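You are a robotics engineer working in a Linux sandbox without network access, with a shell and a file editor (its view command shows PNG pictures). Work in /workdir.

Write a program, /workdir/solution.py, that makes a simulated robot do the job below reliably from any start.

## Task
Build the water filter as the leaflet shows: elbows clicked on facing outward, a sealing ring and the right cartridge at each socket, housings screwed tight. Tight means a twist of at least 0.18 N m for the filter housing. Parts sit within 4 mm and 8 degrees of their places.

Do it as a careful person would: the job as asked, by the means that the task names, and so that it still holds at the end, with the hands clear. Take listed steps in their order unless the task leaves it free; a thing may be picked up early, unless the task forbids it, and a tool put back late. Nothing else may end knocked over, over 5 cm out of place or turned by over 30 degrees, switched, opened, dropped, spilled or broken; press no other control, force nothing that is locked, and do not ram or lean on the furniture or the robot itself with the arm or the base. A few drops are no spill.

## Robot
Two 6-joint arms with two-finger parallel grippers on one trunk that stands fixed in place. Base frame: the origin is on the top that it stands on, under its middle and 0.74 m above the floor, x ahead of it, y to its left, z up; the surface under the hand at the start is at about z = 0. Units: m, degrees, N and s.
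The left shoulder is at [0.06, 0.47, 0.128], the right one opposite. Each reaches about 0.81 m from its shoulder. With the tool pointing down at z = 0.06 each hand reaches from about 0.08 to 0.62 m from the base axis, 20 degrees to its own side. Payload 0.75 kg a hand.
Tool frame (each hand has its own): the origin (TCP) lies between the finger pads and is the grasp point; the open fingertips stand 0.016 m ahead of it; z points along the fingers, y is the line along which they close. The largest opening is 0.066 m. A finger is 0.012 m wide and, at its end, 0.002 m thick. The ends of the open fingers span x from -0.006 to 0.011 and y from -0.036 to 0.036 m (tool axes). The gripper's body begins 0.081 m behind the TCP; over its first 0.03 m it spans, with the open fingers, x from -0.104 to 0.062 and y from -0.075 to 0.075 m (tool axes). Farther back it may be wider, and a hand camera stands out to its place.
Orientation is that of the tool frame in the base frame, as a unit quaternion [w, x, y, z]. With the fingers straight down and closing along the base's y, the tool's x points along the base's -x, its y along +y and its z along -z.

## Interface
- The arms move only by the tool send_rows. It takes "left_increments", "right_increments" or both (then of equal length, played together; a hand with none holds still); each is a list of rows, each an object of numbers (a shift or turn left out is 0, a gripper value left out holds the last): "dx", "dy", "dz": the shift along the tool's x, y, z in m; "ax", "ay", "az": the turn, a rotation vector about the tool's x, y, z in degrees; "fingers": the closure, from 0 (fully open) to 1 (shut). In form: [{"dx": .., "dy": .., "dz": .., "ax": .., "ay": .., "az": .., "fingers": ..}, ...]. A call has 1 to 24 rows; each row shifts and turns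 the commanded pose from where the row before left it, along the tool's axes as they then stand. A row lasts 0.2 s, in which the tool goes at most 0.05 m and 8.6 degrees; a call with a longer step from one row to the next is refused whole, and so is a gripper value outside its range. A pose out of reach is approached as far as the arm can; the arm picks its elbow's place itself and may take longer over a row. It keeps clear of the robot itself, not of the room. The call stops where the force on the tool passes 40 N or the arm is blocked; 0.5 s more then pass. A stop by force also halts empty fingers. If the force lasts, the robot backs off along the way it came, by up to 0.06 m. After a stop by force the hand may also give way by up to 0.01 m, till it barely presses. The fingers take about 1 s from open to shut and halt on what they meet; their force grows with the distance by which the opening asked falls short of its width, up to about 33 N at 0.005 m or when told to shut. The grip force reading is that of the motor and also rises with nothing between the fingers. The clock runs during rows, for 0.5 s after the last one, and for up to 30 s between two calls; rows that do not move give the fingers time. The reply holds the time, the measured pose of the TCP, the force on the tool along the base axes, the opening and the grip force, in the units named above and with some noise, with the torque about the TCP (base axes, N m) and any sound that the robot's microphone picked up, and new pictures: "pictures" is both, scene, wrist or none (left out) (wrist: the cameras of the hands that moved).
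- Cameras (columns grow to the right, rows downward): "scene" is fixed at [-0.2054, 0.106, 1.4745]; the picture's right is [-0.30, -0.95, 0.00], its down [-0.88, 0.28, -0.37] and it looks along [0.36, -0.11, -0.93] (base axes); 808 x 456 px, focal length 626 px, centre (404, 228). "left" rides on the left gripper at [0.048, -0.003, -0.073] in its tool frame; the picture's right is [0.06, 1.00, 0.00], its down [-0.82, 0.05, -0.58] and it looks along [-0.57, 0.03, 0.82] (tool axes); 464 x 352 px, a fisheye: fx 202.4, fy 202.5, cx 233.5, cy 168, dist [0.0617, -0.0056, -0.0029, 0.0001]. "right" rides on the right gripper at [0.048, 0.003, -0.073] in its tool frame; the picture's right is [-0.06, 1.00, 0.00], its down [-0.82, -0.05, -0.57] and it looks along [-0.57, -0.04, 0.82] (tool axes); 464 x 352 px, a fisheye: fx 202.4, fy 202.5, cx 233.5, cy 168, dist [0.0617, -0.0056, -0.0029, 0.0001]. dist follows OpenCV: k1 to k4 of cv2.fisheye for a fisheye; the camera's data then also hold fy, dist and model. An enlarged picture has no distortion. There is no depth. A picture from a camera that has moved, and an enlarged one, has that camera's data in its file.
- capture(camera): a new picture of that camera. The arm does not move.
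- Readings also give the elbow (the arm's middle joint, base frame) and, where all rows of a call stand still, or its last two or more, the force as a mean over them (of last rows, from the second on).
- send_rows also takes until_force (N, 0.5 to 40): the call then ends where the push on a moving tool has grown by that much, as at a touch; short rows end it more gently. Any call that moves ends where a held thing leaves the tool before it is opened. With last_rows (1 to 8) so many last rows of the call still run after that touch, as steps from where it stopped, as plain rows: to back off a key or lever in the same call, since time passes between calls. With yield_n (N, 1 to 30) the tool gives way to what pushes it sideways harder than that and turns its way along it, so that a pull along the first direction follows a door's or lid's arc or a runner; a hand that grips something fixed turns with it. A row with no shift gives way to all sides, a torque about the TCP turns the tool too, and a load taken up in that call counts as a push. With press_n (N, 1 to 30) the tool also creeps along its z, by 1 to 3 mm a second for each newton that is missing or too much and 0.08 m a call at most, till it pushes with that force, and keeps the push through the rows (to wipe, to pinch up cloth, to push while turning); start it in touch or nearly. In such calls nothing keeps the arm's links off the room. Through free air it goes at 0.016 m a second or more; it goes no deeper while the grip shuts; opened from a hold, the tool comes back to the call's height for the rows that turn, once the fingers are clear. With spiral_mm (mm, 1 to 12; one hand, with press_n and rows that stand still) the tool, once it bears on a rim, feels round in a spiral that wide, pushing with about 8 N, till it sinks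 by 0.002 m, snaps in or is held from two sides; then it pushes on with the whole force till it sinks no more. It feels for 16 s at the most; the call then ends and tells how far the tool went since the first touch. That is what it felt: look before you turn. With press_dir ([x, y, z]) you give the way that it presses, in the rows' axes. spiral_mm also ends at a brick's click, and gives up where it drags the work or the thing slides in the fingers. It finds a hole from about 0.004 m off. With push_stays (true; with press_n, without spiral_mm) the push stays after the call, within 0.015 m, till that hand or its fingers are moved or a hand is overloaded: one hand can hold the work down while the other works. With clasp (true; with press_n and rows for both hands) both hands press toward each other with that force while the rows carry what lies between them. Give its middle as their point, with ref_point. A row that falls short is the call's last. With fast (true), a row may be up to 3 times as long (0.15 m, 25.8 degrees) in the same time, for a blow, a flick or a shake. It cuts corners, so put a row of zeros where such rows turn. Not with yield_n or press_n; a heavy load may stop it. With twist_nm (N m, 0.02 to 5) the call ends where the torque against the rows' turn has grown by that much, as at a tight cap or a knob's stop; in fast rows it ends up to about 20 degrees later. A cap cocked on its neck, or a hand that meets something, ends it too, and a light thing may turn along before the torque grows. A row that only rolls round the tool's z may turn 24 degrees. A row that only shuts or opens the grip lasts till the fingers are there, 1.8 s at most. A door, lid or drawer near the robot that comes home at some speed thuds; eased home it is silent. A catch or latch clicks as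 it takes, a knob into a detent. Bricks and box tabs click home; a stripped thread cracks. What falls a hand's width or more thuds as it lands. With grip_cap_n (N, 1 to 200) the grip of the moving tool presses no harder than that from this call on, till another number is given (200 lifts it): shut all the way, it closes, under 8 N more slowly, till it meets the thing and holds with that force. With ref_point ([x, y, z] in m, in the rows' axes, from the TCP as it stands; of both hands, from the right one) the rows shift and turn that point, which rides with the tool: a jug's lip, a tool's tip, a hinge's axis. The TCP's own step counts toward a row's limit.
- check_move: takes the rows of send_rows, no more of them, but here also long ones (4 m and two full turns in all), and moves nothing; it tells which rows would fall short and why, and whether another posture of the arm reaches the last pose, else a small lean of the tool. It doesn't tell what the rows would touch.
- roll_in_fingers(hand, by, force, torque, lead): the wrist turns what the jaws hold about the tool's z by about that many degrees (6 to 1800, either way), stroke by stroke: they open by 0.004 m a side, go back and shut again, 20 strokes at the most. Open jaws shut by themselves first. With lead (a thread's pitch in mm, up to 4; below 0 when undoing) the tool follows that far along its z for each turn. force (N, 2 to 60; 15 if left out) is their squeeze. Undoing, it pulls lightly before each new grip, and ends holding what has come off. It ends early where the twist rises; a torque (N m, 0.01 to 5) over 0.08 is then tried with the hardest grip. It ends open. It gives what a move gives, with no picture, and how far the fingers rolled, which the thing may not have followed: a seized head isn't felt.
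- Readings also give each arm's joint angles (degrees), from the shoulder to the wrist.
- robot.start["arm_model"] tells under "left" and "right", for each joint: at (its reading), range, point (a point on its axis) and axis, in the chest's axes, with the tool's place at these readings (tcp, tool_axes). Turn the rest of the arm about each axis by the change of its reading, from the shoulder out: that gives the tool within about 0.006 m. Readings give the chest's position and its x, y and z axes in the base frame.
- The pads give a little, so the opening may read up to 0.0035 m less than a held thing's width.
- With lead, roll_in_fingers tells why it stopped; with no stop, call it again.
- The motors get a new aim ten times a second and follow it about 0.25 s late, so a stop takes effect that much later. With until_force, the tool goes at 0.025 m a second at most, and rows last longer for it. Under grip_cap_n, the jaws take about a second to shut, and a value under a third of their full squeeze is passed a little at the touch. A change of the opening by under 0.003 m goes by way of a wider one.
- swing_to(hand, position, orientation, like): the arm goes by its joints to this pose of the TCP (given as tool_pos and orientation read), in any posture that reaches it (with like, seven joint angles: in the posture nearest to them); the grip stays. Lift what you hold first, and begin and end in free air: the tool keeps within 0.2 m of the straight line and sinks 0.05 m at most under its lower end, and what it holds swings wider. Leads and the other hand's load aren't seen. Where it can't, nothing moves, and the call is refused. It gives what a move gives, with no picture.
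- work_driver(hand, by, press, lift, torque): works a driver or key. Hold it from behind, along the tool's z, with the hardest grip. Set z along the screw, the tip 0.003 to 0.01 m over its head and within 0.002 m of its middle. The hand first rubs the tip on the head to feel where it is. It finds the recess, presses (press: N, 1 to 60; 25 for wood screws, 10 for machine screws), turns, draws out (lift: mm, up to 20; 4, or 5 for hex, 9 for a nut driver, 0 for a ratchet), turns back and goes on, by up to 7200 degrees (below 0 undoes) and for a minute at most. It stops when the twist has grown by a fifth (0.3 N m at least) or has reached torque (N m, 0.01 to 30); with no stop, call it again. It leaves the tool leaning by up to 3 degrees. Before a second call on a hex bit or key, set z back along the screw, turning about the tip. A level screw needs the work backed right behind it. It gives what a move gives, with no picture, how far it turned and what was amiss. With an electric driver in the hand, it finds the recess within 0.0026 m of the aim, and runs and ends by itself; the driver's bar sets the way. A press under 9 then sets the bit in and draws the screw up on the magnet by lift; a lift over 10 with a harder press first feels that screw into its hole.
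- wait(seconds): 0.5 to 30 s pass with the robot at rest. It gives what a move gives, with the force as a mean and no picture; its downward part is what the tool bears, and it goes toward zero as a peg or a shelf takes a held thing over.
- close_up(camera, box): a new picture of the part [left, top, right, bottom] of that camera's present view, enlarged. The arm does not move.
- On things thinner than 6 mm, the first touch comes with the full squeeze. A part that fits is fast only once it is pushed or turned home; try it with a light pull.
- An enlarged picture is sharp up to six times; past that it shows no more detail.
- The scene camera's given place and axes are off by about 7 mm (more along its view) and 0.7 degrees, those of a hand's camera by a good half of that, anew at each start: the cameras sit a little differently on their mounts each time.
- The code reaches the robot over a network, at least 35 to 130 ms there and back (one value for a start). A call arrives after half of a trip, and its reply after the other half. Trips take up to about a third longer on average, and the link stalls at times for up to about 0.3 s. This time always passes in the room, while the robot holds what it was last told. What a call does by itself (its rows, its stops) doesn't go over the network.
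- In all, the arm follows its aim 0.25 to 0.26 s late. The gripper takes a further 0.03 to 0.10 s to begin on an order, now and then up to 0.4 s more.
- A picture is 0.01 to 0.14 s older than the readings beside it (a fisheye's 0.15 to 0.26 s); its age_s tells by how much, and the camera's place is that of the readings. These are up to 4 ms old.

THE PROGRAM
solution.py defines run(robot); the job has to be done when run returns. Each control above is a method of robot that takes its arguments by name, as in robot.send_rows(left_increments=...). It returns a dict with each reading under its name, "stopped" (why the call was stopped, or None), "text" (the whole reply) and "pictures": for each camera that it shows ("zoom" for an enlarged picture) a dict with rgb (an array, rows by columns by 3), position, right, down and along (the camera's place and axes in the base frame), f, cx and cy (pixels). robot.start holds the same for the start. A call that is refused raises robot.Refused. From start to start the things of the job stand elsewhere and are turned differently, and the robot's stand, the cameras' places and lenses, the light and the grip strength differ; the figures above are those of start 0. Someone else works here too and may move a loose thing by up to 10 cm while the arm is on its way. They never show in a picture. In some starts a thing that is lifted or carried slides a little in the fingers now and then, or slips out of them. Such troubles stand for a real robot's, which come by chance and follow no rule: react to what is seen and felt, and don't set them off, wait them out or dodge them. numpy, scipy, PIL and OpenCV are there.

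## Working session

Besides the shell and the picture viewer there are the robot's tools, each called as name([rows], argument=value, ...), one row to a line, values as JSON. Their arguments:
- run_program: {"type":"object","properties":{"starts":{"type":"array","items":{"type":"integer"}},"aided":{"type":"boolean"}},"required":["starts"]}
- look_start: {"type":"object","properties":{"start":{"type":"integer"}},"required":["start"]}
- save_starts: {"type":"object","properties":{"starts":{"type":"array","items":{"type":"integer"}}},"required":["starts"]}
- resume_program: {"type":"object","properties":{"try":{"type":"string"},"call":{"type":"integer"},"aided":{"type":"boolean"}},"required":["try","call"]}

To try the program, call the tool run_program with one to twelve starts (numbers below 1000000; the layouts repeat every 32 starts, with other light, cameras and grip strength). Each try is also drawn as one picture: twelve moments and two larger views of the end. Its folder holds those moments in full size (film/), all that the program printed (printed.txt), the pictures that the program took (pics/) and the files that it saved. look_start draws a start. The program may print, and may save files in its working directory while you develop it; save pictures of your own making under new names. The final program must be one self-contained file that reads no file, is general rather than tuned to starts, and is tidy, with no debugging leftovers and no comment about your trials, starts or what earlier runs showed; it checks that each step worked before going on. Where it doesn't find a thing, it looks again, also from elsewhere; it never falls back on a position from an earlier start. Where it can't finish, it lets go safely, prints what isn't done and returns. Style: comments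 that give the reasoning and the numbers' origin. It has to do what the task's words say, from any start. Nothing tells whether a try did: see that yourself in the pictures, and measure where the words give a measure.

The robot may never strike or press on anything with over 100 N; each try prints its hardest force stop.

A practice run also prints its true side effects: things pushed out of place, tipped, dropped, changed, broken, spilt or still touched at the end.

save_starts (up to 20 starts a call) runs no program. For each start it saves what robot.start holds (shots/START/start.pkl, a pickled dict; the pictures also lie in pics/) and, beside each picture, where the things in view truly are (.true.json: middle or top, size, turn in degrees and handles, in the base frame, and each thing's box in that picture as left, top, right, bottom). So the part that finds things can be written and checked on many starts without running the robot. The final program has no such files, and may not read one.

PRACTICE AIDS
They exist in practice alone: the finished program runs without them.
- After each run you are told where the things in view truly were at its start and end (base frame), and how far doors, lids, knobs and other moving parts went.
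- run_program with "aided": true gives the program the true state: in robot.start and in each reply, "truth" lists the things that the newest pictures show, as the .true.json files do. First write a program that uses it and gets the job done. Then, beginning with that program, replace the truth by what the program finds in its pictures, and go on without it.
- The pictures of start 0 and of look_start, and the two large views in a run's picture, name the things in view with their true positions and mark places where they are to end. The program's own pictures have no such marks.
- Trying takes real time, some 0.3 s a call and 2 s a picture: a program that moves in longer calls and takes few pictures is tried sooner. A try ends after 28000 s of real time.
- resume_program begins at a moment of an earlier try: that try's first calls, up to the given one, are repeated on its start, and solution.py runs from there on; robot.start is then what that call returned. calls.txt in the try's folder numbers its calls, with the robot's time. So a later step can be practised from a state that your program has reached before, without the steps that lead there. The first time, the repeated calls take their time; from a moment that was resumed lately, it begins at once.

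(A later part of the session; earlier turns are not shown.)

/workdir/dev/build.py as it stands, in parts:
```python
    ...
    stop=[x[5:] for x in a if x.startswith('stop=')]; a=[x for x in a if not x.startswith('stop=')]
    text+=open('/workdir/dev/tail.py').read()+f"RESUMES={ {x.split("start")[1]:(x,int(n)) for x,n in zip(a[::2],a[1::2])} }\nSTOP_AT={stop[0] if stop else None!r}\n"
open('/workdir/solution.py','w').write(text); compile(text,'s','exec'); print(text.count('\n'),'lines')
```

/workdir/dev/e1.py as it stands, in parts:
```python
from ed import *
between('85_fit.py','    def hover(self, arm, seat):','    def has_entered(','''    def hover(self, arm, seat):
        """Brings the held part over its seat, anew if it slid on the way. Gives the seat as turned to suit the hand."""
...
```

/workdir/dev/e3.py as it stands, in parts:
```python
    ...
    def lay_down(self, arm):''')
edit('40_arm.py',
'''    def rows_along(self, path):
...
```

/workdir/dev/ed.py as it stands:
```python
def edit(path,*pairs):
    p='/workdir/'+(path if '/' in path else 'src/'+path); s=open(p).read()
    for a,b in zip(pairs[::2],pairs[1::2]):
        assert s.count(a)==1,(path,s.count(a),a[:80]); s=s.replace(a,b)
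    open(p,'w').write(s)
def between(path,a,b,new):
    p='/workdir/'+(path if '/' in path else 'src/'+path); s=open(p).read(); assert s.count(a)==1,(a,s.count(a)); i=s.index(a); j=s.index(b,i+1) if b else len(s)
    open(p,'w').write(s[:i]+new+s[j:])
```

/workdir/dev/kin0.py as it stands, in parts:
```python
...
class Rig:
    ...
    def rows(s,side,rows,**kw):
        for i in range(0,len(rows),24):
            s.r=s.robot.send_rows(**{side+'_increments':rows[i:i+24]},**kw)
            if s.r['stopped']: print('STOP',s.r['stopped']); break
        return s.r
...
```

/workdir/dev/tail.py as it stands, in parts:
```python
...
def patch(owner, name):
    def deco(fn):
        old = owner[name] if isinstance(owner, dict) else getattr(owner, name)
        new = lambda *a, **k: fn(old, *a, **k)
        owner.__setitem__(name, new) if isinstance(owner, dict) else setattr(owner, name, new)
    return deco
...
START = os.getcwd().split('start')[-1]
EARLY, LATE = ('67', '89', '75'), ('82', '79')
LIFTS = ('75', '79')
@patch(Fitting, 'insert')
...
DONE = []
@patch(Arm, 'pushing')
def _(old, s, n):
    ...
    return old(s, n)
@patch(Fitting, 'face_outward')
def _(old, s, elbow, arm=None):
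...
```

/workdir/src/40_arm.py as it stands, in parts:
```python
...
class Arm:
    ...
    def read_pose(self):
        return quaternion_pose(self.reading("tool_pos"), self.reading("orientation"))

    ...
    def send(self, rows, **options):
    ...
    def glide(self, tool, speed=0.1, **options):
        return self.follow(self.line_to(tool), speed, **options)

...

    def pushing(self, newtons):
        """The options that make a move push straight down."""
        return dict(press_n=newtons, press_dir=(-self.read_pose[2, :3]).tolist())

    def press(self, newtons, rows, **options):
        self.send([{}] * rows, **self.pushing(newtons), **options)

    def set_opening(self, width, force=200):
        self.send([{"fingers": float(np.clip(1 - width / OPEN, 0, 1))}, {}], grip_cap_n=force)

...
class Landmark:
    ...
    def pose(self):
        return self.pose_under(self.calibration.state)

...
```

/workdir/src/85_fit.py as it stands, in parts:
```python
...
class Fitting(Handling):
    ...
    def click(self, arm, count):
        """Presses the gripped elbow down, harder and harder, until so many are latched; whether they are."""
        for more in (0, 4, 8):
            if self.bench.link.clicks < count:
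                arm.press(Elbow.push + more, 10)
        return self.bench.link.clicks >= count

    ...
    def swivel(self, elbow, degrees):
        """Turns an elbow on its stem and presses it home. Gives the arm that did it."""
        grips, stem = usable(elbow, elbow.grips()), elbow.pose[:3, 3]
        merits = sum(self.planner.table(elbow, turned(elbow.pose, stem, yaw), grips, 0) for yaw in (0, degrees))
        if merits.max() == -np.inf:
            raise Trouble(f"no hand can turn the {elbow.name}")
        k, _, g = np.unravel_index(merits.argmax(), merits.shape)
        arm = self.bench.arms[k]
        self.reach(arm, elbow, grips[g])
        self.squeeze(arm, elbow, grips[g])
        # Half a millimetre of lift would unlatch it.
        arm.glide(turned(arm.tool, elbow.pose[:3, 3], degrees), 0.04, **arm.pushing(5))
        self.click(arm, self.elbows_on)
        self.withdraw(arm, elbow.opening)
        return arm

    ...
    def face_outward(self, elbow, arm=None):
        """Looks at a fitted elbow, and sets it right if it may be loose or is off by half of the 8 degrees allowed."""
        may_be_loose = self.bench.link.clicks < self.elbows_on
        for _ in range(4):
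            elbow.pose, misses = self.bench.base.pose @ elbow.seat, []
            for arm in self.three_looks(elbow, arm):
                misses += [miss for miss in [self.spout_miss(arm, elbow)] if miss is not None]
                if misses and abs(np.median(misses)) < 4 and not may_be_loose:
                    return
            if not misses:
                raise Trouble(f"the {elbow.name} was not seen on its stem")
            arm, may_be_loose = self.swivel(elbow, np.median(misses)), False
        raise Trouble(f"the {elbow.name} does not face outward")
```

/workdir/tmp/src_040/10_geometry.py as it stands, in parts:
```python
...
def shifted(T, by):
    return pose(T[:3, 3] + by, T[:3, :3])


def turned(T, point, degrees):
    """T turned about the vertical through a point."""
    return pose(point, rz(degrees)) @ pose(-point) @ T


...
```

```bash
cd /workdir/dev; cat > e4.py <<'EOF'
from ed import *
edit('85_fit.py',
'''        """Turns an elbow on its stem and presses it home. Gives the arm that did it."""''',
'''        """Eases an elbow off its latch, turns it on its stem and clicks it on again. Gives the arm that did it."""''',
'''        # Half a millimetre of lift would unlatch it.
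        arm.glide(turned(arm.tool, elbow.pose[:3, 3], degrees), 0.04, **arm.pushing(5))
        self.click(arm, self.elbows_on)
''','''        # The latch holds it against turning. All three pulls together leave it on half of its stem.
        clicks = self.bench.link.clicks
        for _ in range(3):
            if self.bench.link.clicks == clicks:
                arm.glide(shifted(arm.tool, 0.0025 * Z), 0.04)
        arm.glide(turned(arm.tool, elbow.pose[:3, 3], degrees), 0.04)
        self.click(arm, self.elbows_on)
''',
'''        """Looks at a fitted elbow, and sets it right if it may be loose or is off by half of the 8 degrees allowed."""''',
'''        """Looks at a fitted elbow, and sets it right if it may be loose or turned too far.

        The task allows 8 degrees, and a look is good to 3."""''',
'abs(np.median(misses)) < 4 and','abs(np.median(misses)) < 5 and')
edit('40_arm.py','''    def pushing(self, newtons):
        """The options that make a move push straight down."""
        return dict(press_n=newtons, press_dir=(-self.read_pose[2, :3]).tolist())

    def press(self, newtons, rows, **options):
        self.send([{}] * rows, **self.pushing(newtons), **options)
''','''    def press(self, newtons, rows, **options):
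        """Pushes straight down for so many rows."""
        down = -self.read_pose[2, :3]
        self.send([{}] * rows, press_n=newtons, press_dir=down.tolist(), **options)
''')
between('dev/tail.py',"@patch(Arm, 'pushing')","@patch(Fitting, 'face_outward')","")
edit('dev/tail.py',"EARLY, LATE = ('67', '89', '75'), ('82', '79')\nLIFTS = ('75', '79')","EARLY, LATE = ('99', '121'), ('82', '79')")
EOF
python3 e4.py; python3 build.py; cd ..; awk 'length>120{print FILENAME": "FNR": "length}' src/*.py; cat src/00_head.py src/10_geometry.py src/20_vision.py
```

```text
2930 lines
src/20_vision.py: 106: 122
src/20_vision.py: 296: 121
src/40_arm.py: 55: 121
src/40_arm.py: 353: 123
src/40_arm.py: 389: 128
src/60_find.py: 132: 123
src/60_find.py: 145: 121
src/60_find.py: 170: 121
src/75_plan.py: 21: 121
src/80_handle.py: 59: 122
src/85_fit.py: 30: 125
src/90_job.py: 20: 123
"""Builds the drinking water filter."""

import contextlib
import copy
import itertools
import math
import re

import cv2
import numpy as np
from scipy.sparse.csgraph import dijkstra
from scipy.spatial.transform import Rotation
# ---------------------------------------------------------------------------
# Geometry: poses are 4x4 matrices, angles are degrees, lengths are metres.
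# ---------------------------------------------------------------------------

X, Y, Z = np.eye(3)


def unit(v):
    v = np.asarray(v, float)
    return v / (np.sqrt((v * v).sum(-1, keepdims=True)) + 1e-12)


def cross(a, b):
    """As np.cross, which is several times slower on small arrays."""
    return a[..., [1, 2, 0]] * b[..., [2, 0, 1]] - a[..., [2, 0, 1]] * b[..., [1, 2, 0]]


def rx(degrees):
    c, s = math.cos(math.radians(degrees)), math.sin(math.radians(degrees))
    return np.array([[1, 0, 0], [0, c, -s], [0, s, c]])


def ry(degrees):
    c, s = math.cos(math.radians(degrees)), math.sin(math.radians(degrees))
    return np.array([[c, 0, s], [0, 1, 0], [-s, 0, c]])


def rz(degrees):
    c, s = math.cos(math.radians(degrees)), math.sin(math.radians(degrees))
    return np.array([[c, -s, 0], [s, c, 0], [0, 0, 1]])


def pose(position=(0, 0, 0), axes=None):
    T = np.eye(4)
    T[:3, 3] = position
    if axes is not None:
        T[:3, :3] = axes
    return T


def inv(T):
    return pose(-T[:3, :3].T @ T[:3, 3], T[:3, :3].T)


def apply(T, points):
    return np.asarray(points) @ T[:3, :3].T + T[:3, 3]


def shifted(T, by):
    return pose(T[:3, 3] + by, T[:3, :3])


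def turned(T, point, degrees):
    """T turned about the vertical through a point."""
    return pose(point, rz(degrees)) @ pose(-point) @ T


def backed(tool, by):
    return tool @ pose((0, 0, -by))


def nudge(T, step):
    """T moved by a shift and a rotation vector (rad) given in its own axes."""
    return T @ pose(step[:3], Rotation.from_rotvec(step[3:]).as_matrix())


def difference(A, B):
    """The step for which nudge(A, step) is B."""
    D = inv(A) @ B
    return np.r_[D[:3, 3], Rotation.from_matrix(D[:3, :3]).as_rotvec()]


def gap(A, B):
    """Distance and angle between two poses."""
    step = difference(A, B)
    return np.linalg.norm(step[:3]), math.degrees(np.linalg.norm(step[3:]))


def is_near(A, B, distance, degrees):
    return bool(np.all(np.less(gap(A, B), (distance, degrees))))


def angle(a, b):
    return math.degrees(math.acos(np.clip(unit(a) @ unit(b), -1, 1)))


def heading(v):
    return math.degrees(math.atan2(v[1], v[0]))


def frame(z):
    """Axes with the given z, their x as near to the base frame's x as may be."""
    z = unit(z)
    y = unit(cross(z, X if abs(z[0]) < 0.999 else Y))
    return np.array([cross(y, z), y, z]).T


def circle(radius, z=0.0, centre=(0, 0), n=48):
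    t = np.linspace(0, 2 * np.pi, n, endpoint=False)
    return np.c_[centre[0] + radius * np.cos(t), centre[1] + radius * np.sin(t), np.full(n, z)]


def lathe(*profile, centre=(0, 0), n=48):
    """Corner points of a convex solid turned about z, from (radius, z) pairs."""
    return np.vstack([circle(r, z, centre, n) for r, z in profile])


def box(x, y, z):
    return np.array(list(itertools.product(x, y, z)), float)


def grid(x, y, z):
    """Evenly spaced points, from (first, last, count) along each axis."""
    return box(*(np.linspace(*axis) for axis in (x, y, z)))
# ---------------------------------------------------------------------------
# Pictures, and fitting the outline of a known shape to them.
# ---------------------------------------------------------------------------

# Edges are sought in the logarithm of red, green and blue, where a step keeps
# its size under any light and colour cast. Each kind of edge weighs the three
# steps from the shape's inside to its outside; ANY takes a step of any colour.
ANY = np.zeros(3)
DARK_INSIDE = np.array([0.33, 0.34, 0.33])
LIGHT_INSIDE = -DARK_INSIDE
BLUE_INSIDE = np.array([1.0, 0.0, -1.0])
GREEN_INSIDE = np.array([1.0, -1.3, 0.3])
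RED_INSIDE = np.array([-1.0, 1.0, 0.0])
PALE_ON_WOOD = np.array([1.5, 0.0, -1.5])
# Weaker steps than this are no edges; the pictures' grain makes about half of it.
FAINT = 0.04


class View:
    """A picture, its lens, and the camera's pose in the base frame."""

    def __init__(self, picture, camera_pose=None):
        self.rgb = np.asarray(picture["rgb"])
        u, _, v = np.linalg.svd(np.array([picture[k] for k in ("right", "down", "along")], float).T)
        self.read_pose = pose(picture["position"], u @ v)
        self.pose = self.read_pose if camera_pose is None else camera_pose
        self.focal = np.array([picture["f"], picture.get("fy", picture["f"])], float)
        self.centre = np.array([picture["cx"], picture["cy"]], float) - 0.5
        self.fisheye = picture.get("dist")
        self.size = np.array(self.rgb.shape[1::-1])
        # The 12 keeps the grain of black areas from looking like edges.
        self.log = np.log(self.rgb.astype(np.float32) + 12)
        self.free = np.ones(self.rgb.shape[:2], bool)
        if self.fisheye is not None:
            # The fisheye's picture circle just touches the left and right borders.
            rows, cols = np.indices(self.free.shape)
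            self.free = np.hypot(cols - self.size[0] / 2, rows - self.size[1] / 2) < 0.485 * self.size[0]
        self.screens, self._blurred = [], {}

    @property
    def eye(self):
        return self.pose[:3, 3]

    def _bend(self, t):
        k, s = self.fisheye, t * t
        return 1 + s * (k[0] + s * (k[1] + s * (k[2] + s * k[3])))

    def pixels(self, points):
        """Pixels of points given in the base frame."""
        v = (np.asarray(points) - self.eye) @ self.pose[:3, :3]
        if self.fisheye is None:
            return self.centre + self.focal * v[..., :2] / np.maximum(v[..., 2:], 1e-4)
        r = np.hypot(v[..., 0], v[..., 1]) + 1e-12
        t = np.minimum(np.arctan2(r, v[..., 2]), 1.6)
        return self.centre + self.focal * v[..., :2] * (t * self._bend(t) / r)[..., None]

    def rays(self, pixels):
        """Directions, in the base frame, in which these pixels look."""
        m = (np.asarray(pixels, float) - self.centre) / self.focal
        if self.fisheye is None:
            v = np.concatenate([m, np.ones_like(m[..., :1])], -1)
        else:
            t = bent = np.linalg.norm(m, axis=-1, keepdims=True) + 1e-12
            for _ in range(6):
                t = bent / self._bend(t)
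            v = np.concatenate([m * np.sin(t) / bent, np.cos(t)], -1)
        return unit(v) @ self.pose[:3, :3].T

    def on_level(self, pixels, z):
        d = self.rays(pixels)
        return self.eye + d * (z - self.eye[2]) / np.minimum(d[..., 2:], -1e-3)

    def shows(self, pixels, margin=2):
        """Whether pixels lie in the picture and are not hidden."""
        col, row = (pixels[..., 0] + 0.5).astype(int), (pixels[..., 1] + 0.5).astype(int)
        inside = (col >= margin) & (col < self.size[0] - margin) & (row >= margin) & (row < self.size[1] - margin)
        return inside & self.free[row * inside, col * inside]

    def blurred(self, sigma):
        if sigma not in self._blurred:
            self._blurred[sigma] = cv2.GaussianBlur(self.log, (0, 0), sigma)
        return self._blurred[sigma]

    def sample(self, image, pixels):
        at = np.asarray(pixels, np.float32)
        flat = at.reshape(-1, at.shape[-2], 2)
        out = cv2.remap(image, flat[..., 0], flat[..., 1], cv2.INTER_LINEAR, borderMode=cv2.BORDER_REPLICATE)
        return out.reshape(at.shape[:-1] + image.shape[2:])

    def at(self, camera_pose):
        view = copy.copy(self)
        view.pose = camera_pose
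        return view

    def slid(self, by):
        return self.at(shifted(self.pose, by))

    def without(self, solids, grow):
        """This view, with the pixels that convex solids (corner points, base frame) cover marked as hidden."""
        view, mask = copy.copy(self), np.zeros(self.free.shape, np.uint8)
        for corners in solids:
            ahead = corners[(corners - self.eye) @ self.pose[:3, 2] > 0.002]
            if len(ahead) > 2:
                rim = self.pixels(along_loop(rim_of(ahead, self.eye, self.pose[:3, 2]), 0.003)[0])
                cv2.fillPoly(mask, [np.rint(np.clip(rim, -5000, 5000)).astype(np.int32)], 1)
        view.free = self.free & (cv2.dilate(mask, cv2.getStructuringElement(cv2.MORPH_ELLIPSE, (2 * grow + 1,) * 2)) == 0)
        return view

    def shrunk(self, factor):
        view = copy.copy(self)
        view.size = self.size // factor
        kept = np.s_[:view.size[1] * factor, :view.size[0] * factor]
        view.log = cv2.resize(self.log[kept], tuple(view.size.tolist()), interpolation=cv2.INTER_AREA)
        view.free, view._blurred = self.free[kept][::factor, ::factor], {}
        view.focal, view.centre = self.focal / factor, (self.centre + 0.5) / factor - 0.5
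        return view

    def behind(self, screens):
        """This view, with blocks that may stand between the camera and what is sought."""
        view = copy.copy(self)
        view.screens = screens
        return view

    def screened(self, points):
        hidden = np.zeros(len(points), bool)
        if not self.screens:
            return hidden
        centres, reaches = np.array([b.centre for b in self.screens]), np.array([b.reach for b in self.screens])
        passes = segment_distance(centres[:, None], points, self.eye) < reaches[:, None]
        for k in np.flatnonzero(passes.any(1)):
            block, near = self.screens[k], np.flatnonzero(passes[k] & ~hidden)
            # The line of sight is tried every 4 mm where it passes the block, from just off the point.
            sight = unit(self.eye - points[near])
            ways = ((block.centre - points[near]) * sight).sum(1)[:, None] + np.arange(-block.reach, block.reach, 0.004)
            line = points[near, None] + np.maximum(ways, 0.003)[..., None] * sight[:, None]
            hidden[near] = (block.distance(line) < 0.001).any(1)
        return hidden


def flattened(points, eye, forward):
    v = (points - eye) @ frame(forward)
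    return (v[:, :2] / np.maximum(v[:, 2:], 1e-4) * 1000).astype(np.float32)


def rim_of(corners, eye, forward=None):
    """The corners on a convex solid's silhouette, anticlockwise as the eye sees them."""
    forward = corners.mean(0) - eye if forward is None else forward
    return corners[cv2.convexHull(flattened(corners, eye, forward), clockwise=True, returnPoints=False)[:, 0]]


def along_loop(loop, spacing):
    """Evenly spread points on a closed polygon, and its direction at each."""
    sides = np.roll(loop, -1, 0) - loop
    lengths = np.linalg.norm(sides, axis=1)
    ends = np.cumsum(lengths)
    n = max(8, int(ends[-1] / spacing))
    s = (np.arange(n) + 0.5) * ends[-1] / n
    k = np.searchsorted(ends, s)
    directions = unit(sides[k])
    return loop[k] + directions * (s - ends[k] + lengths[k])[:, None], directions


def covered(points, corners, eye, margin=0.0):
    """Whether points appear within a convex solid's silhouette, by more than margin (rad)."""
    rim = rim_of(corners, eye) - eye
    normals = unit(cross(rim, np.roll(rim, -1, 0)))
    return np.all(unit(points - eye) @ normals.T < -margin, axis=1)


class Edges:
    """Points on a shape's edges, each with the edge's direction and kind.

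    The directions run anticlockwise round the inside, as the camera sees it."""

    def __init__(self, eye):
        self.eye = eye
        self.parts = []

    def add(self, points, directions, kind, unless_behind=()):
        keep = np.ones(len(points), bool)
        for solid in unless_behind:
            keep &= ~covered(points, solid, self.eye, -0.002)
        self.parts.append((points[keep], directions[keep], np.tile(kind, (keep.sum(), 1))))

    def silhouette(self, corners, kind, spacing, unless_behind=(), where=None):
        points, directions = along_loop(rim_of(corners, self.eye), spacing)
        keep = slice(None) if where is None else where(points)
        self.add(points[keep], directions[keep], kind, unless_behind)

    def arrays(self):
        return [np.vstack(column) for column in zip(*self.parts)]


def strength(steps, kinds):
    """How well colour steps (n, k, 3) agree with the kinds (n, 3) of edge expected."""
    signed = np.einsum("nkc,nc->nk", steps, kinds)
    tint = steps - steps.mean(-1, keepdims=True)
    plain = np.sqrt(steps.mean(-1) ** 2 + 2 * (tint ** 2).sum(-1))
    return np.where(kinds.any(1)[:, None], signed, plain)


def visible_edges(view, shape, T):
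    columns = shape(apply(inv(T), view.eye)).arrays()
    shown = ~view.screened(apply(T, columns[0]))
    return [column[shown] for column in columns]


def projected(view, edges, T):
    """Edges in a view: pixels, outward normals, kinds, and each pixel's shift per nudge of T."""
    points, directions, kinds = edges
    around = view.pixels(apply(T, points[:, None] + 1e-5 * np.eye(4, 3)))
    pixels, by_shift = around[:, 3], np.swapaxes(around[:, :3] - around[:, 3:], 1, 2) / 1e-5
    tangents = unit(np.einsum("nik,nk->ni", by_shift, directions))
    by_turn = cross(points[:, None, :], by_shift)
    return pixels, tangents[:, ::-1] * [-1, 1], kinds, np.concatenate([by_shift, by_turn], -1)


def spread(shift, degrees):
    """Covariance of a pose from its standard deviations (one number, or one for each axis)."""
    return np.diag(np.r_[np.broadcast_to(shift, 3), np.radians(np.broadcast_to(degrees, 3))] ** 2)


def spread_about(T, covariance, origin):
    """A covariance that is given about another frame, in the axes of T."""
    A = inv(T) @ origin
    carry = np.kron(np.eye(2), A[:3, :3])
    carry[:3, 3:] = cross(A[:3, 3], A[:3, :3].T).T
    return carry @ covariance @ carry.T


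def search(view, shape, T, covariance, tries=3000):
    """The pose within the covariance whose outline meets most edges, by narrowing random trials."""
    random = np.random.default_rng(0)
    for stage in range(4):
        pixels, normals, kinds, shift = projected(view, visible_edges(view, shape, T), T)
        near = np.all((pixels > -0.1 * view.size) & (pixels < 1.1 * view.size), 1)
        if near.sum() < 12:
            break
        pick = random.permutation(np.flatnonzero(near))[:160]
        steps = random.multivariate_normal(np.zeros(6), covariance, tries // (1 + stage))
        steps[0] = 0
        moved = np.einsum("nik,sk->nsi", shift[pick], steps)
        # The wider the trials are strewn, the wider an edge must reach to catch one.
        reach = int(np.clip(round(np.sqrt((moved ** 2).mean()) / 5), 1, 8))
        at, across, image = pixels[pick, None] + moved, 1.5 * reach * normals[pick, None], view.blurred(reach)
        step = strength(view.sample(image, at + across) - view.sample(image, at - across), kinds[pick])
        score = np.where(view.shows(at), np.clip(step / 0.25, -0.5, 1), 0.15).mean(0)
        best = steps[np.argsort(-score)[:12]]
        T = nudge(T, best[0])
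        covariance = 0.5 * np.cov(best.T) + 0.04 * covariance
    return T


class Fit:
    """A fitted pose; support is the share of the visible outline that lies on edges."""

    def __init__(self, T, information, agrees):
        self.pose, self.information = T, information
        self.visible, self.count = len(agrees), int(agrees.sum())
        self.support = self.count / max(self.visible, 1)


def edge_offsets(view, edges, T, reach):
    """For each visible edge point: its shift per nudge, and the offsets and strengths of steps across it."""
    pixels, normals, kinds, shift = projected(view, edges, T)
    seen = view.shows(pixels + np.array([-2, 0, 2])[:, None, None] * normals).all(0)
    if not seen.any():
        return np.zeros((0, 6)), np.zeros(0), np.zeros(0, bool)
    pixels, normals, kinds, shift = pixels[seen], normals[seen], kinds[seen], shift[seen]
    offsets = np.arange(-reach - 1.5, reach + 1.6, 0.5)
    line = pixels[:, None] + offsets[:, None] * normals[:, None]
    sideways = normals[:, None, ::-1] * [-1, 1]
    profile = sum(view.sample(view.blurred(0.7), line + k * sideways) for k in (-1.5, 0, 1.5)) / 3
    power = strength(profile[:, 4:] - profile[:, :-4], kinds) * view.shows(line[:, 2:-2], 1)
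    left, mid, right = power[:, :-2], power[:, 1:-1], power[:, 2:]
    offsets = offsets[3:-3]
    # Strong edges count alike, so that the nearest wins unless it is much weaker.
    merit = np.where((mid >= left) & (mid > right), np.sqrt(np.clip(mid, 0, 0.4)), 0)
    k = np.argmax(merit * np.exp(-0.5 * (offsets / reach) ** 2), 1)
    n = np.arange(len(k))
    left, mid, right = left[n, k], mid[n, k], right[n, k]
    fine = 0.25 * (left - right) / np.minimum(left - 2 * mid + right, -1e-6)
    found = (merit[n, k] > 0) & (mid > FAINT)
    return np.einsum("ni,nik->nk", normals, shift), offsets[k] + np.clip(fine, -0.25, 0.25), found


def fit(views, shape, T, covariance, expected=None, reaches=(8, 5, 3, 2, 2)):
    """Pulls a shape's outline onto the nearest edges; the covariance ties it to the expected pose."""
    expected = T if expected is None else expected
    prior = np.linalg.inv(covariance)
    edges = traced_at = None
    for reach in reaches:
        # Which points make up the outline hardly changes until the shape has moved some way.
        if edges is None or not is_near(T, traced_at, 0.003, 3):
            edges, traced_at = [visible_edges(view, shape, T) for view in views], T
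        slopes, offsets, found = map(np.concatenate, zip(*[edge_offsets(*pair, T, reach) for pair in zip(views, edges)]))
        home, step = difference(T, expected), np.zeros(6)
        for width in (reach, 0.7 * reach, 0.5 * reach):
            weights = found / (1 + ((offsets - slopes @ step) / (0.5 * width)) ** 2) ** 2
            # Neighbouring points err together, so each counts as if it were 1.5 pixels off.
            information = (slopes.T * weights) @ slopes / 1.5 ** 2
            step = np.linalg.solve(information + prior, (slopes.T * weights) @ offsets / 1.5 ** 2 + prior @ home)
        T = nudge(T, step)
    # The shapes leave out flutes and pleats of some 0.4 mm, which show from close by.
    allowed = np.maximum(0.6 * reaches[-1], 0.0004 * np.linalg.norm(slopes[:, :3], axis=1))
    agrees = found & (np.abs(offsets - slopes @ step) < allowed)
    return Fit(T, information, agrees)


def fit_near(view, shape, T, covariance):
    """A fit to one view, which searches first if the shape is too far off to be pulled in."""
    found = fit([view], shape, T, covariance)
    if found.support < 0.9:
        searched = fit([view], shape, search(view, shape, T, covariance), covariance, T)
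        found = max(found, searched, key=lambda each: each.support)
    return found
```

```bash
cd /workdir; sed -n 40,152p src/30_shapes.py; sed -n 52,88p src/40_arm.py; cat src/60_find.py
```

```text
    edges.silhouette(SLAB_FACE, PALE_ON_WOOD, 0.006, SOCKET_SOLIDS)
    for centre in SOCKETS:
        edges.silhouette(circle(SOCKET_BORE, SOCKET_TOP, centre), DARK_INSIDE, 0.003)
    # The first label is white on white; the other two are dark.
    for x, _ in SOCKETS[1:]:
        label = box(x + LABEL_HALF[0] * np.array([-1, 1]), LABEL_Y + LABEL_HALF[1] * np.array([-1, 1]), (SLAB[2],))
        edges.silhouette(label, DARK_INSIDE, 0.003, SOCKET_SOLIDS)
    return edges


def board_outline(eye):
    edges = Edges(eye)
    edges.silhouette(BOARD_SOLID, PALE_ON_WOOD, 0.008)
    return edges


LEAFLET_SHEET = np.array([[x, 0, 0] + k * LEAFLET_TOP for x in (-LEAFLET_HALF_WIDTH, LEAFLET_HALF_WIDTH)
                          for k in (0, 1)])


def leaflet_outline(eye):
    edges = Edges(eye)
    edges.silhouette(LEAFLET_SHEET, PALE_ON_WOOD, 0.008)
    return edges


def finger(width, side):
    """The tapering front part of a finger, in the tool frame."""
    y = side * (width / 2 + np.array([0.0, 0.0013, 0.0032, 0.0227]))
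    return np.vstack([box((-0.0009, 0.0084), y[:2], (TIP,)), box((-0.0162, 0.0194), y[2:], (-0.035,))])


def finger_root(width, side):
    y = side * (width / 2 + np.array([0.002, 0.029]))
    return box((-0.026, 0.028), y, (-0.033, -0.07))


def fingers_outline(width):
    def outline(eye):
        edges = Edges(eye)
        for side in (1, -1):
            edges.silhouette(finger(width, side), DARK_INSIDE, 0.001, where=lambda p: p[:, 2] > -0.018)
        return edges
    return outline


def gripper_solids(width):
    """What a hand's camera sees of that hand."""
    rail = box((-0.04, 0.02), (-0.076, 0.076), (-0.07, -0.1))
    return [part(width, side) for part in (finger, finger_root) for side in (1, -1)] + [rail]


def leaning(azimuth, lean, roll=0.0):
    """Tool axes that lean from straight down toward the azimuth, and are then rolled.

    Without roll the fingers close level, and the camera is on the side away from the azimuth."""
    return rz(azimuth) @ ry(-lean) @ np.diag([-1.0, 1, -1]) @ rz(roll)


def grip(point, azimuth, lean, reach, roll=0):
    """The tool's pose in a part's frame, with the fingertips reaching that far past the point."""
    axes = leaning(azimuth, lean, roll)
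    return pose(point - axes @ [PAD_X, 0, TIP - reach], axes)


SPINS = np.array([pose(axes=rz(degrees)) for degrees in range(0, 360, 15)])
LEVELS = (0.0, BOARD[2], SLAB[2])


class Part:
    """A thing to be fitted. pose is None until it has been found."""

    kind = ""
    radius = height = 0.0
    # The fingers come with some 5 mm to spare on each side, as a part may lie close to other things.
    opening = OPEN
    # The turns that leave it looking the same: about its axis, and end over end.
    spins, is_reversible = SPINS, False
    # (how it is tipped, the levels it may rest on, the headings to try) for each way of lying.
    attitudes = []
    # In wide pictures of the table, what it must show of its outline and colour to count as found.
    # Each lies between what the true part and what the best look-alike get.
    least_support, least_colour = 0.65, 0.0
    # The share of its outline that it must show in an enlarged picture.
    seen = 0.7
    # How it may be laid down on its side.
    lying = [ry(90)]
    # Fitting it: the height of its foot when seated; how far above that it meets its guide, and
    # clears all below it; from how high above the seat it is let go; and the push (N) that seats it.
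    level, entry, clears, drop, push = SLAB[2], 0.0, 0.0, 0.0, 0

    def __init__(self, name, colour):
        self.name, self.colour = name, colour
        self.pose = None
        # Its pose on the base, once it has been fitted there.
        self.seat = None

    @property
    def centroid(self):
        return Z * self.height / 2

    @property
    def middle(self):
        return apply(self.pose, self.centroid)

    @property
    def tilt(self):
        return angle(self.pose[:3, 2], Z)

    @property
    def is_in_doubt(self):
        return self.tilt > 20 and not self.is_reversible

    wrist = tool[..., :3, 3] - HAND * R[..., 2] - shoulder
    out = np.hypot(wrist[..., 0], wrist[..., 1])
    upper, crank = np.linalg.norm(UPPER_ARM), math.atan2(UPPER_ARM[0], UPPER_ARM[2])
    bend = np.arccos(np.clip((out ** 2 + wrist[..., 2] ** 2 - upper ** 2 - FOREARM ** 2) / (2 * upper * FOREARM), -1, 1))
    lean = np.arctan2(out, wrist[..., 2]) - np.arctan2(FOREARM * np.sin(bend), upper + FOREARM * np.cos(bend))
    first = np.degrees([np.arctan2(wrist[..., 1], wrist[..., 0]), lean - crank, bend + crank])
    M = np.swapaxes(spins(2, first[0]) @ spins(1, first[1] + first[2]), -1, -2) @ R
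    last = np.degrees([np.arctan2(M[..., 1, 2], M[..., 0, 2]), np.arccos(np.clip(M[..., 2, 2], -1, 1)),
                       np.arctan2(M[..., 2, 1], -M[..., 2, 0])])
    return np.moveaxis(np.concatenate([first, last]), 0, -1)


def in_range(q):
    return np.all((q >= LOWEST) & (q <= HIGHEST), -1)


def quaternion_pose(position, wxyz):
    return pose(position, Rotation.from_quat(np.roll(wxyz, -1)).as_matrix())


class Arm:
    """One arm. Its poses are the true ones, as far as the calibration knows them."""

    # The readings' error: each joint's offset (degrees), each joint's sag (degrees for
    # each N m of weight it bears), the camera's place on its mount (m, rad) and a shift
    # of the whole arm (m). These are their standard deviations before any picture.
    OFFSET, SAG, MOUNT, SHIFT = slice(0, 6), slice(6, 12), slice(12, 18), slice(18, 21)
    ERROR_SPREAD = np.r_[1, 1, 1.5, 2.5, 2.5, 4, 0.01, 0.15, 0.4, 1, 1, 1, [0.004] * 3, [0.006] * 3, [0.0015] * 3]

    def __init__(self, link, side):
        self.link, self.side = link, side
        start = link.reply
        self.shoulder = np.add(start["chest position"], start["arm_model"][side]["point"][1])
        self.lens = View(start["pictures"][side])
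        self.nominal_mount = inv(self.read_pose) @ self.lens.read_pose
        self.calibration = None
        self.heading = np.zeros(6)
# ---------------------------------------------------------------------------
# Finding things anywhere on the table.
# ---------------------------------------------------------------------------

COLOURS = ("red", "green", "blue", "black", "white")


def ramp(values, low, high):
    return np.clip((values - low) / (high - low), 0, 1)


def colour_shares(log, usual):
    """How much each pixel has of each of the COLOURS, against the picture's usual colour.

    Against that, rings read about 0.7 in red, elbows 0.4 in green or 0.9 in blue, and carbon 1.3 darker."""
    r, g, b = np.moveaxis(log - usual, -1, 0)
    red, green, blue = ramp(r - g, 0.2, 0.45), ramp(g - (r + b) / 2, 0.12, 0.3), ramp(b - r, 0.4, 0.65)
    plain = 1 - np.maximum(red, np.maximum(green, blue))
    light = (r + g + b) / 3
    return np.stack([red, green, blue, plain * ramp(-light, 0.75, 1.1), plain * ramp(light, -0.3, 0.1)], -1)


class Evidence:
    """What some views together show at each point over the table: level edges and colours.

    Each view is spread along its rays. What truly is at a point adds up over the views, and the rest blurs."""

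    STEP, TOP = 0.004, 0.144

    def __init__(self, views):
        self.origin = np.array([TABLE_X[0], TABLE_Y[0], 0.0])
        nx, ny, nz = np.ceil((np.array([TABLE_X[1], TABLE_Y[1], self.TOP]) - self.origin) / self.STEP).astype(int)
        sums = np.zeros((nz, nx, ny, 3 + len(COLOURS)), np.float32)
        for view in views:
            plan, corner, cell = self.plan(view)
            for k in range(nz):
                # A higher level shows the same rays, drawn together toward the camera.
                scale = view.eye[2] / (view.eye[2] - k * self.STEP)
                x, y = (view.eye[:2] + scale * (self.origin - view.eye)[:2] - corner) / cell
                size = scale * self.STEP / cell
                sums[k] += cv2.warpAffine(plan, np.array([[size, 0, y], [0, size, x]]), (ny, nx),
                                          flags=cv2.INTER_LINEAR | cv2.WARP_INVERSE_MAP)
        # A point that only one view shows, and that at a slant, counts for little.
        self.channels = np.ascontiguousarray(np.moveaxis(sums[..., 1:] / (sums[..., :1] + 0.4), -1, 0))

    @staticmethod
    def plan(view, cell=0.002):
        """The view laid flat on the table: weight, then edge direction and colours times that weight."""
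        span = np.arange(-1.5 * view.eye[2], 1.5 * view.eye[2], cell)
        places = np.stack(np.meshgrid(view.eye[0] + span, view.eye[1] + span, [0.0], indexing="ij"), -1)[:, :, 0]
        pixels = view.pixels(places)
        shown = cv2.erode(view.shows(pixels).astype(np.uint8), np.ones((5, 5)))
        weight = shown * ramp(-unit(places - view.eye)[..., 2], 0.55, 0.9)
        log = view.sample(view.blurred(0.7), pixels)
        along_x, along_y = np.gradient(cv2.GaussianBlur(log, (0, 0), 1.3), axis=(0, 1))
        # Squaring the gradient as a complex number makes a step count the same whichever side is lighter.
        edge = ((along_x + 1j * along_y) ** 2).mean(-1)
        edge /= np.abs(edge) + 0.015 ** 2
        usual = np.median(log[weight > 0.5], 0)
        layers = np.dstack([np.ones_like(weight), edge.real, edge.imag, colour_shares(log, usual)])
        return (layers * weight[..., None]).astype(np.float32), places[0, 0, :2], cell

    def clear(self, blocks, margin=0.005):
        """Forgets what shows at things that are already known."""
        for block in blocks:
            reach = block.reach + margin
            low = np.maximum((block.centre - reach - self.origin) / self.STEP, 0).astype(int)
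            high = np.maximum((block.centre + reach - self.origin) / self.STEP + 2, 0).astype(int)
            part = self.channels[:, low[2]:high[2], low[0]:high[0], low[1]:high[1]]
            cells = np.moveaxis(np.indices(part.shape[1:])[[1, 2, 0]], 0, -1) + low
            part[:, block.distance(self.origin + self.STEP * cells) < margin] = 0

    def summed(self, channel, points, weights):
        """For each place on the table, the weighted mean of a channel at these points from there."""
        _, nx, ny = self.channels[channel].shape
        # In the flattened volume a step in space is one fixed step, which makes this quick.
        flat, total = self.channels[channel].ravel(), np.zeros(nx * ny, np.float32)
        for first, weight in zip(np.rint(points / self.STEP).astype(int) @ [ny, 1, nx * ny], weights):
            if 0 <= first <= len(flat) - len(total):
                total = cv2.scaleAdd(flat[first:first + len(total)], float(weight), total, total)
        return total.reshape(nx, ny) / len(points)

    def score(self, shape, T, colour, core):
        """How well each place on the table suits a shape that rests there as in T."""
        points, directions, _ = shape(apply(inv(T), 0.6 * Z)).arrays()
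        pick = np.linspace(0, len(points) - 1, min(len(points), 60)).astype(int)
        points, directions = apply(T, points[pick]), directions[pick] @ T[:3, :3].T
        across = -(directions[:, 0] + 1j * directions[:, 1]) ** 2
        edges = self.summed(0, points, across.real) + self.summed(1, points, across.imag)
        if colour is None:
            return edges
        share = self.summed(2 + COLOURS.index(colour), apply(T, core), np.ones(len(core)))
        # Sheen on the table looks white too, so that white things are told mainly by their edges.
        return edges * ramp(share, 0, 0.4) if colour == "white" else share * (0.5 + edges)

    def proposals(self, shape, rests, places, poses, colour=None, core=None):
        """For each of the likeliest places, its likeliest poses."""
        scores = np.array([self.score(shape, T, colour, core) for T in rests])
        best, result = scores.max(0), []
        peaks = np.argwhere((best >= cv2.dilate(best, np.ones((9, 9)))) & (best > max(0.1, 0.2 * best.max())))
        for peak in peaks[np.argsort(-best[tuple(peaks.T)])[:places]]:
            low = np.maximum(peak - 4, 0)
            window = scores[:, low[0]:peak[0] + 5, low[1]:peak[1] + 5]
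            result.append([])
            for k in np.argsort(-window.max((1, 2)))[:poses]:
                cell = low + np.unravel_index(window[k].argmax(), window[k].shape)
                result[-1].append(shifted(rests[k], self.origin + self.STEP * np.r_[cell, 0]))
        return result


def headings(*degrees):
    return [pose(axes=rz(yaw)) for yaw in range(*degrees)]


def showing(views, point, count):
    """The nearest views that show a point."""
    views = [view for view in views if view.shows(view.pixels(point[None]))[0] and not view.screened(point[None])[0]]
    return sorted(views, key=lambda view: np.linalg.norm(view.eye - point))[:count]


def part_spread(part, shift, degrees):
    """Covariance of a part's pose about its middle."""
    return part.unspun(spread_about(np.eye(4), spread(shift, degrees), pose(part.centroid)))


def colour_match(views, part, T):
    """How much the part's core would show its colour in these views."""
    shares = []
    for view in views:
        pixels = view.pixels(apply(T, part.core()))
        usual = np.median(view.log[view.free][::20], 0)
        shares += list(colour_shares(view.sample(view.log, pixels), usual)[view.shows(pixels), COLOURS.index(part.colour)])
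    return np.mean(shares) if shares else 0.0


def agreement(views, shape, T, reaches=(3, 2)):
    """The support for a pose when each view may be off by what the calibration leaves over."""
    fits = [fit([view], shape, T, spread(0.0015, 0.7), reaches=reaches) for view in views]
    return sum(each.count for each in fits) / max(sum(each.visible for each in fits), 1)


def best_fit(views, part, starts, reaches=(4, 3)):
    """The best fit of a part to several views, from any of these starting poses."""
    loose = part_spread(part, 0.005, 10)
    rough = sorted((fit(views, part.outline, T, loose, reaches=reaches) for T in starts), key=lambda each: -each.support)
    fits = [fit(views, part.outline, each.pose, loose, reaches=(3, 2, 2)) for each in rough[:5]
            if each.support > rough[0].support - 0.12]
    for each in fits:
        each.support = agreement(views, part.outline, each.pose, (*reaches[1:], 2))
    return max(fits, key=lambda each: each.support)


def orientation(views, part):
    """The best fit of any of a part's alternative poses to enlarged views.

    From postures so unlike each other the cameras disagree by up to 10 mm, so each
    view is slid to suit, and the fit tells how the part is turned but not where it is."""
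    def centred(T):
        return [view.slid((T - search(view, part.outline, T, spread(0.006, 0.01)))[:3, 3]) for view in views]

    def reconciled(slid, T, *passes):
        for reaches in passes:
            slid = [view.slid((T - fit([view], part.outline, T, spread(0.004, 0.01), reaches=reaches).pose)[:3, 3])
                    for view in slid]
            found = fit(slid, part.outline, T, part_spread(part, 0.002, 10), reaches=reaches[1:])
            T = found.pose
        return found

    # Some 1.2 pixels to the millimetre let the first fits reach far enough.
    views = [view.shrunk(max(1, round(view.focal[0] / np.linalg.norm(view.eye - part.middle) / 1200))) for view in views]
    first = centred(part.pose)
    rough = sorted((reconciled(first, T, (8, 5, 3)) for T in part.alternatives()), key=lambda each: -each.support)
    return max((reconciled(centred(each.pose), each.pose, (5, 3, 2), (3, 2, 2)) for each in rough[:8]),
               key=lambda each: each.support)


def sought(evidence, views, part, count, last_seen):
    """The poses of up to so many parts like this one. They are sought first where they were last seen."""
    places, fits = 14 if part.colour == "white" else 3 + count, []
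    proposals = evidence.proposals(part.sketch, part.rests(), places, 4, part.colour, part.core())
    for starts in [[T] for T in last_seen if T is not None] + proposals:
        near = showing(views, apply(starts[0], part.centroid), 5)
        if len(near) < 2:
            continue
        found = best_fit(near, part, starts)
        if found.support > part.least_support and colour_match(near, part, found.pose) > part.least_colour:
            fits.append(found)
        if sum(each.support > part.least_support + 0.15 for each in apart(fits, part)) >= count:
            break
    return [each.pose for each in apart(fits, part)[:count]]


def apart(fits, part):
    """The fits, best first, without those that share their place with a better one."""
    kept = []
    for found in sorted(fits, key=lambda each: -each.support):
        core = apply(found.pose, np.vstack([part.core(), part.centroid]))
        if all(block.distance(core).min() > 0 for other in kept for block in blocks_at(other.pose, part.cylinders())):
            kept.append(found)
    return kept
```

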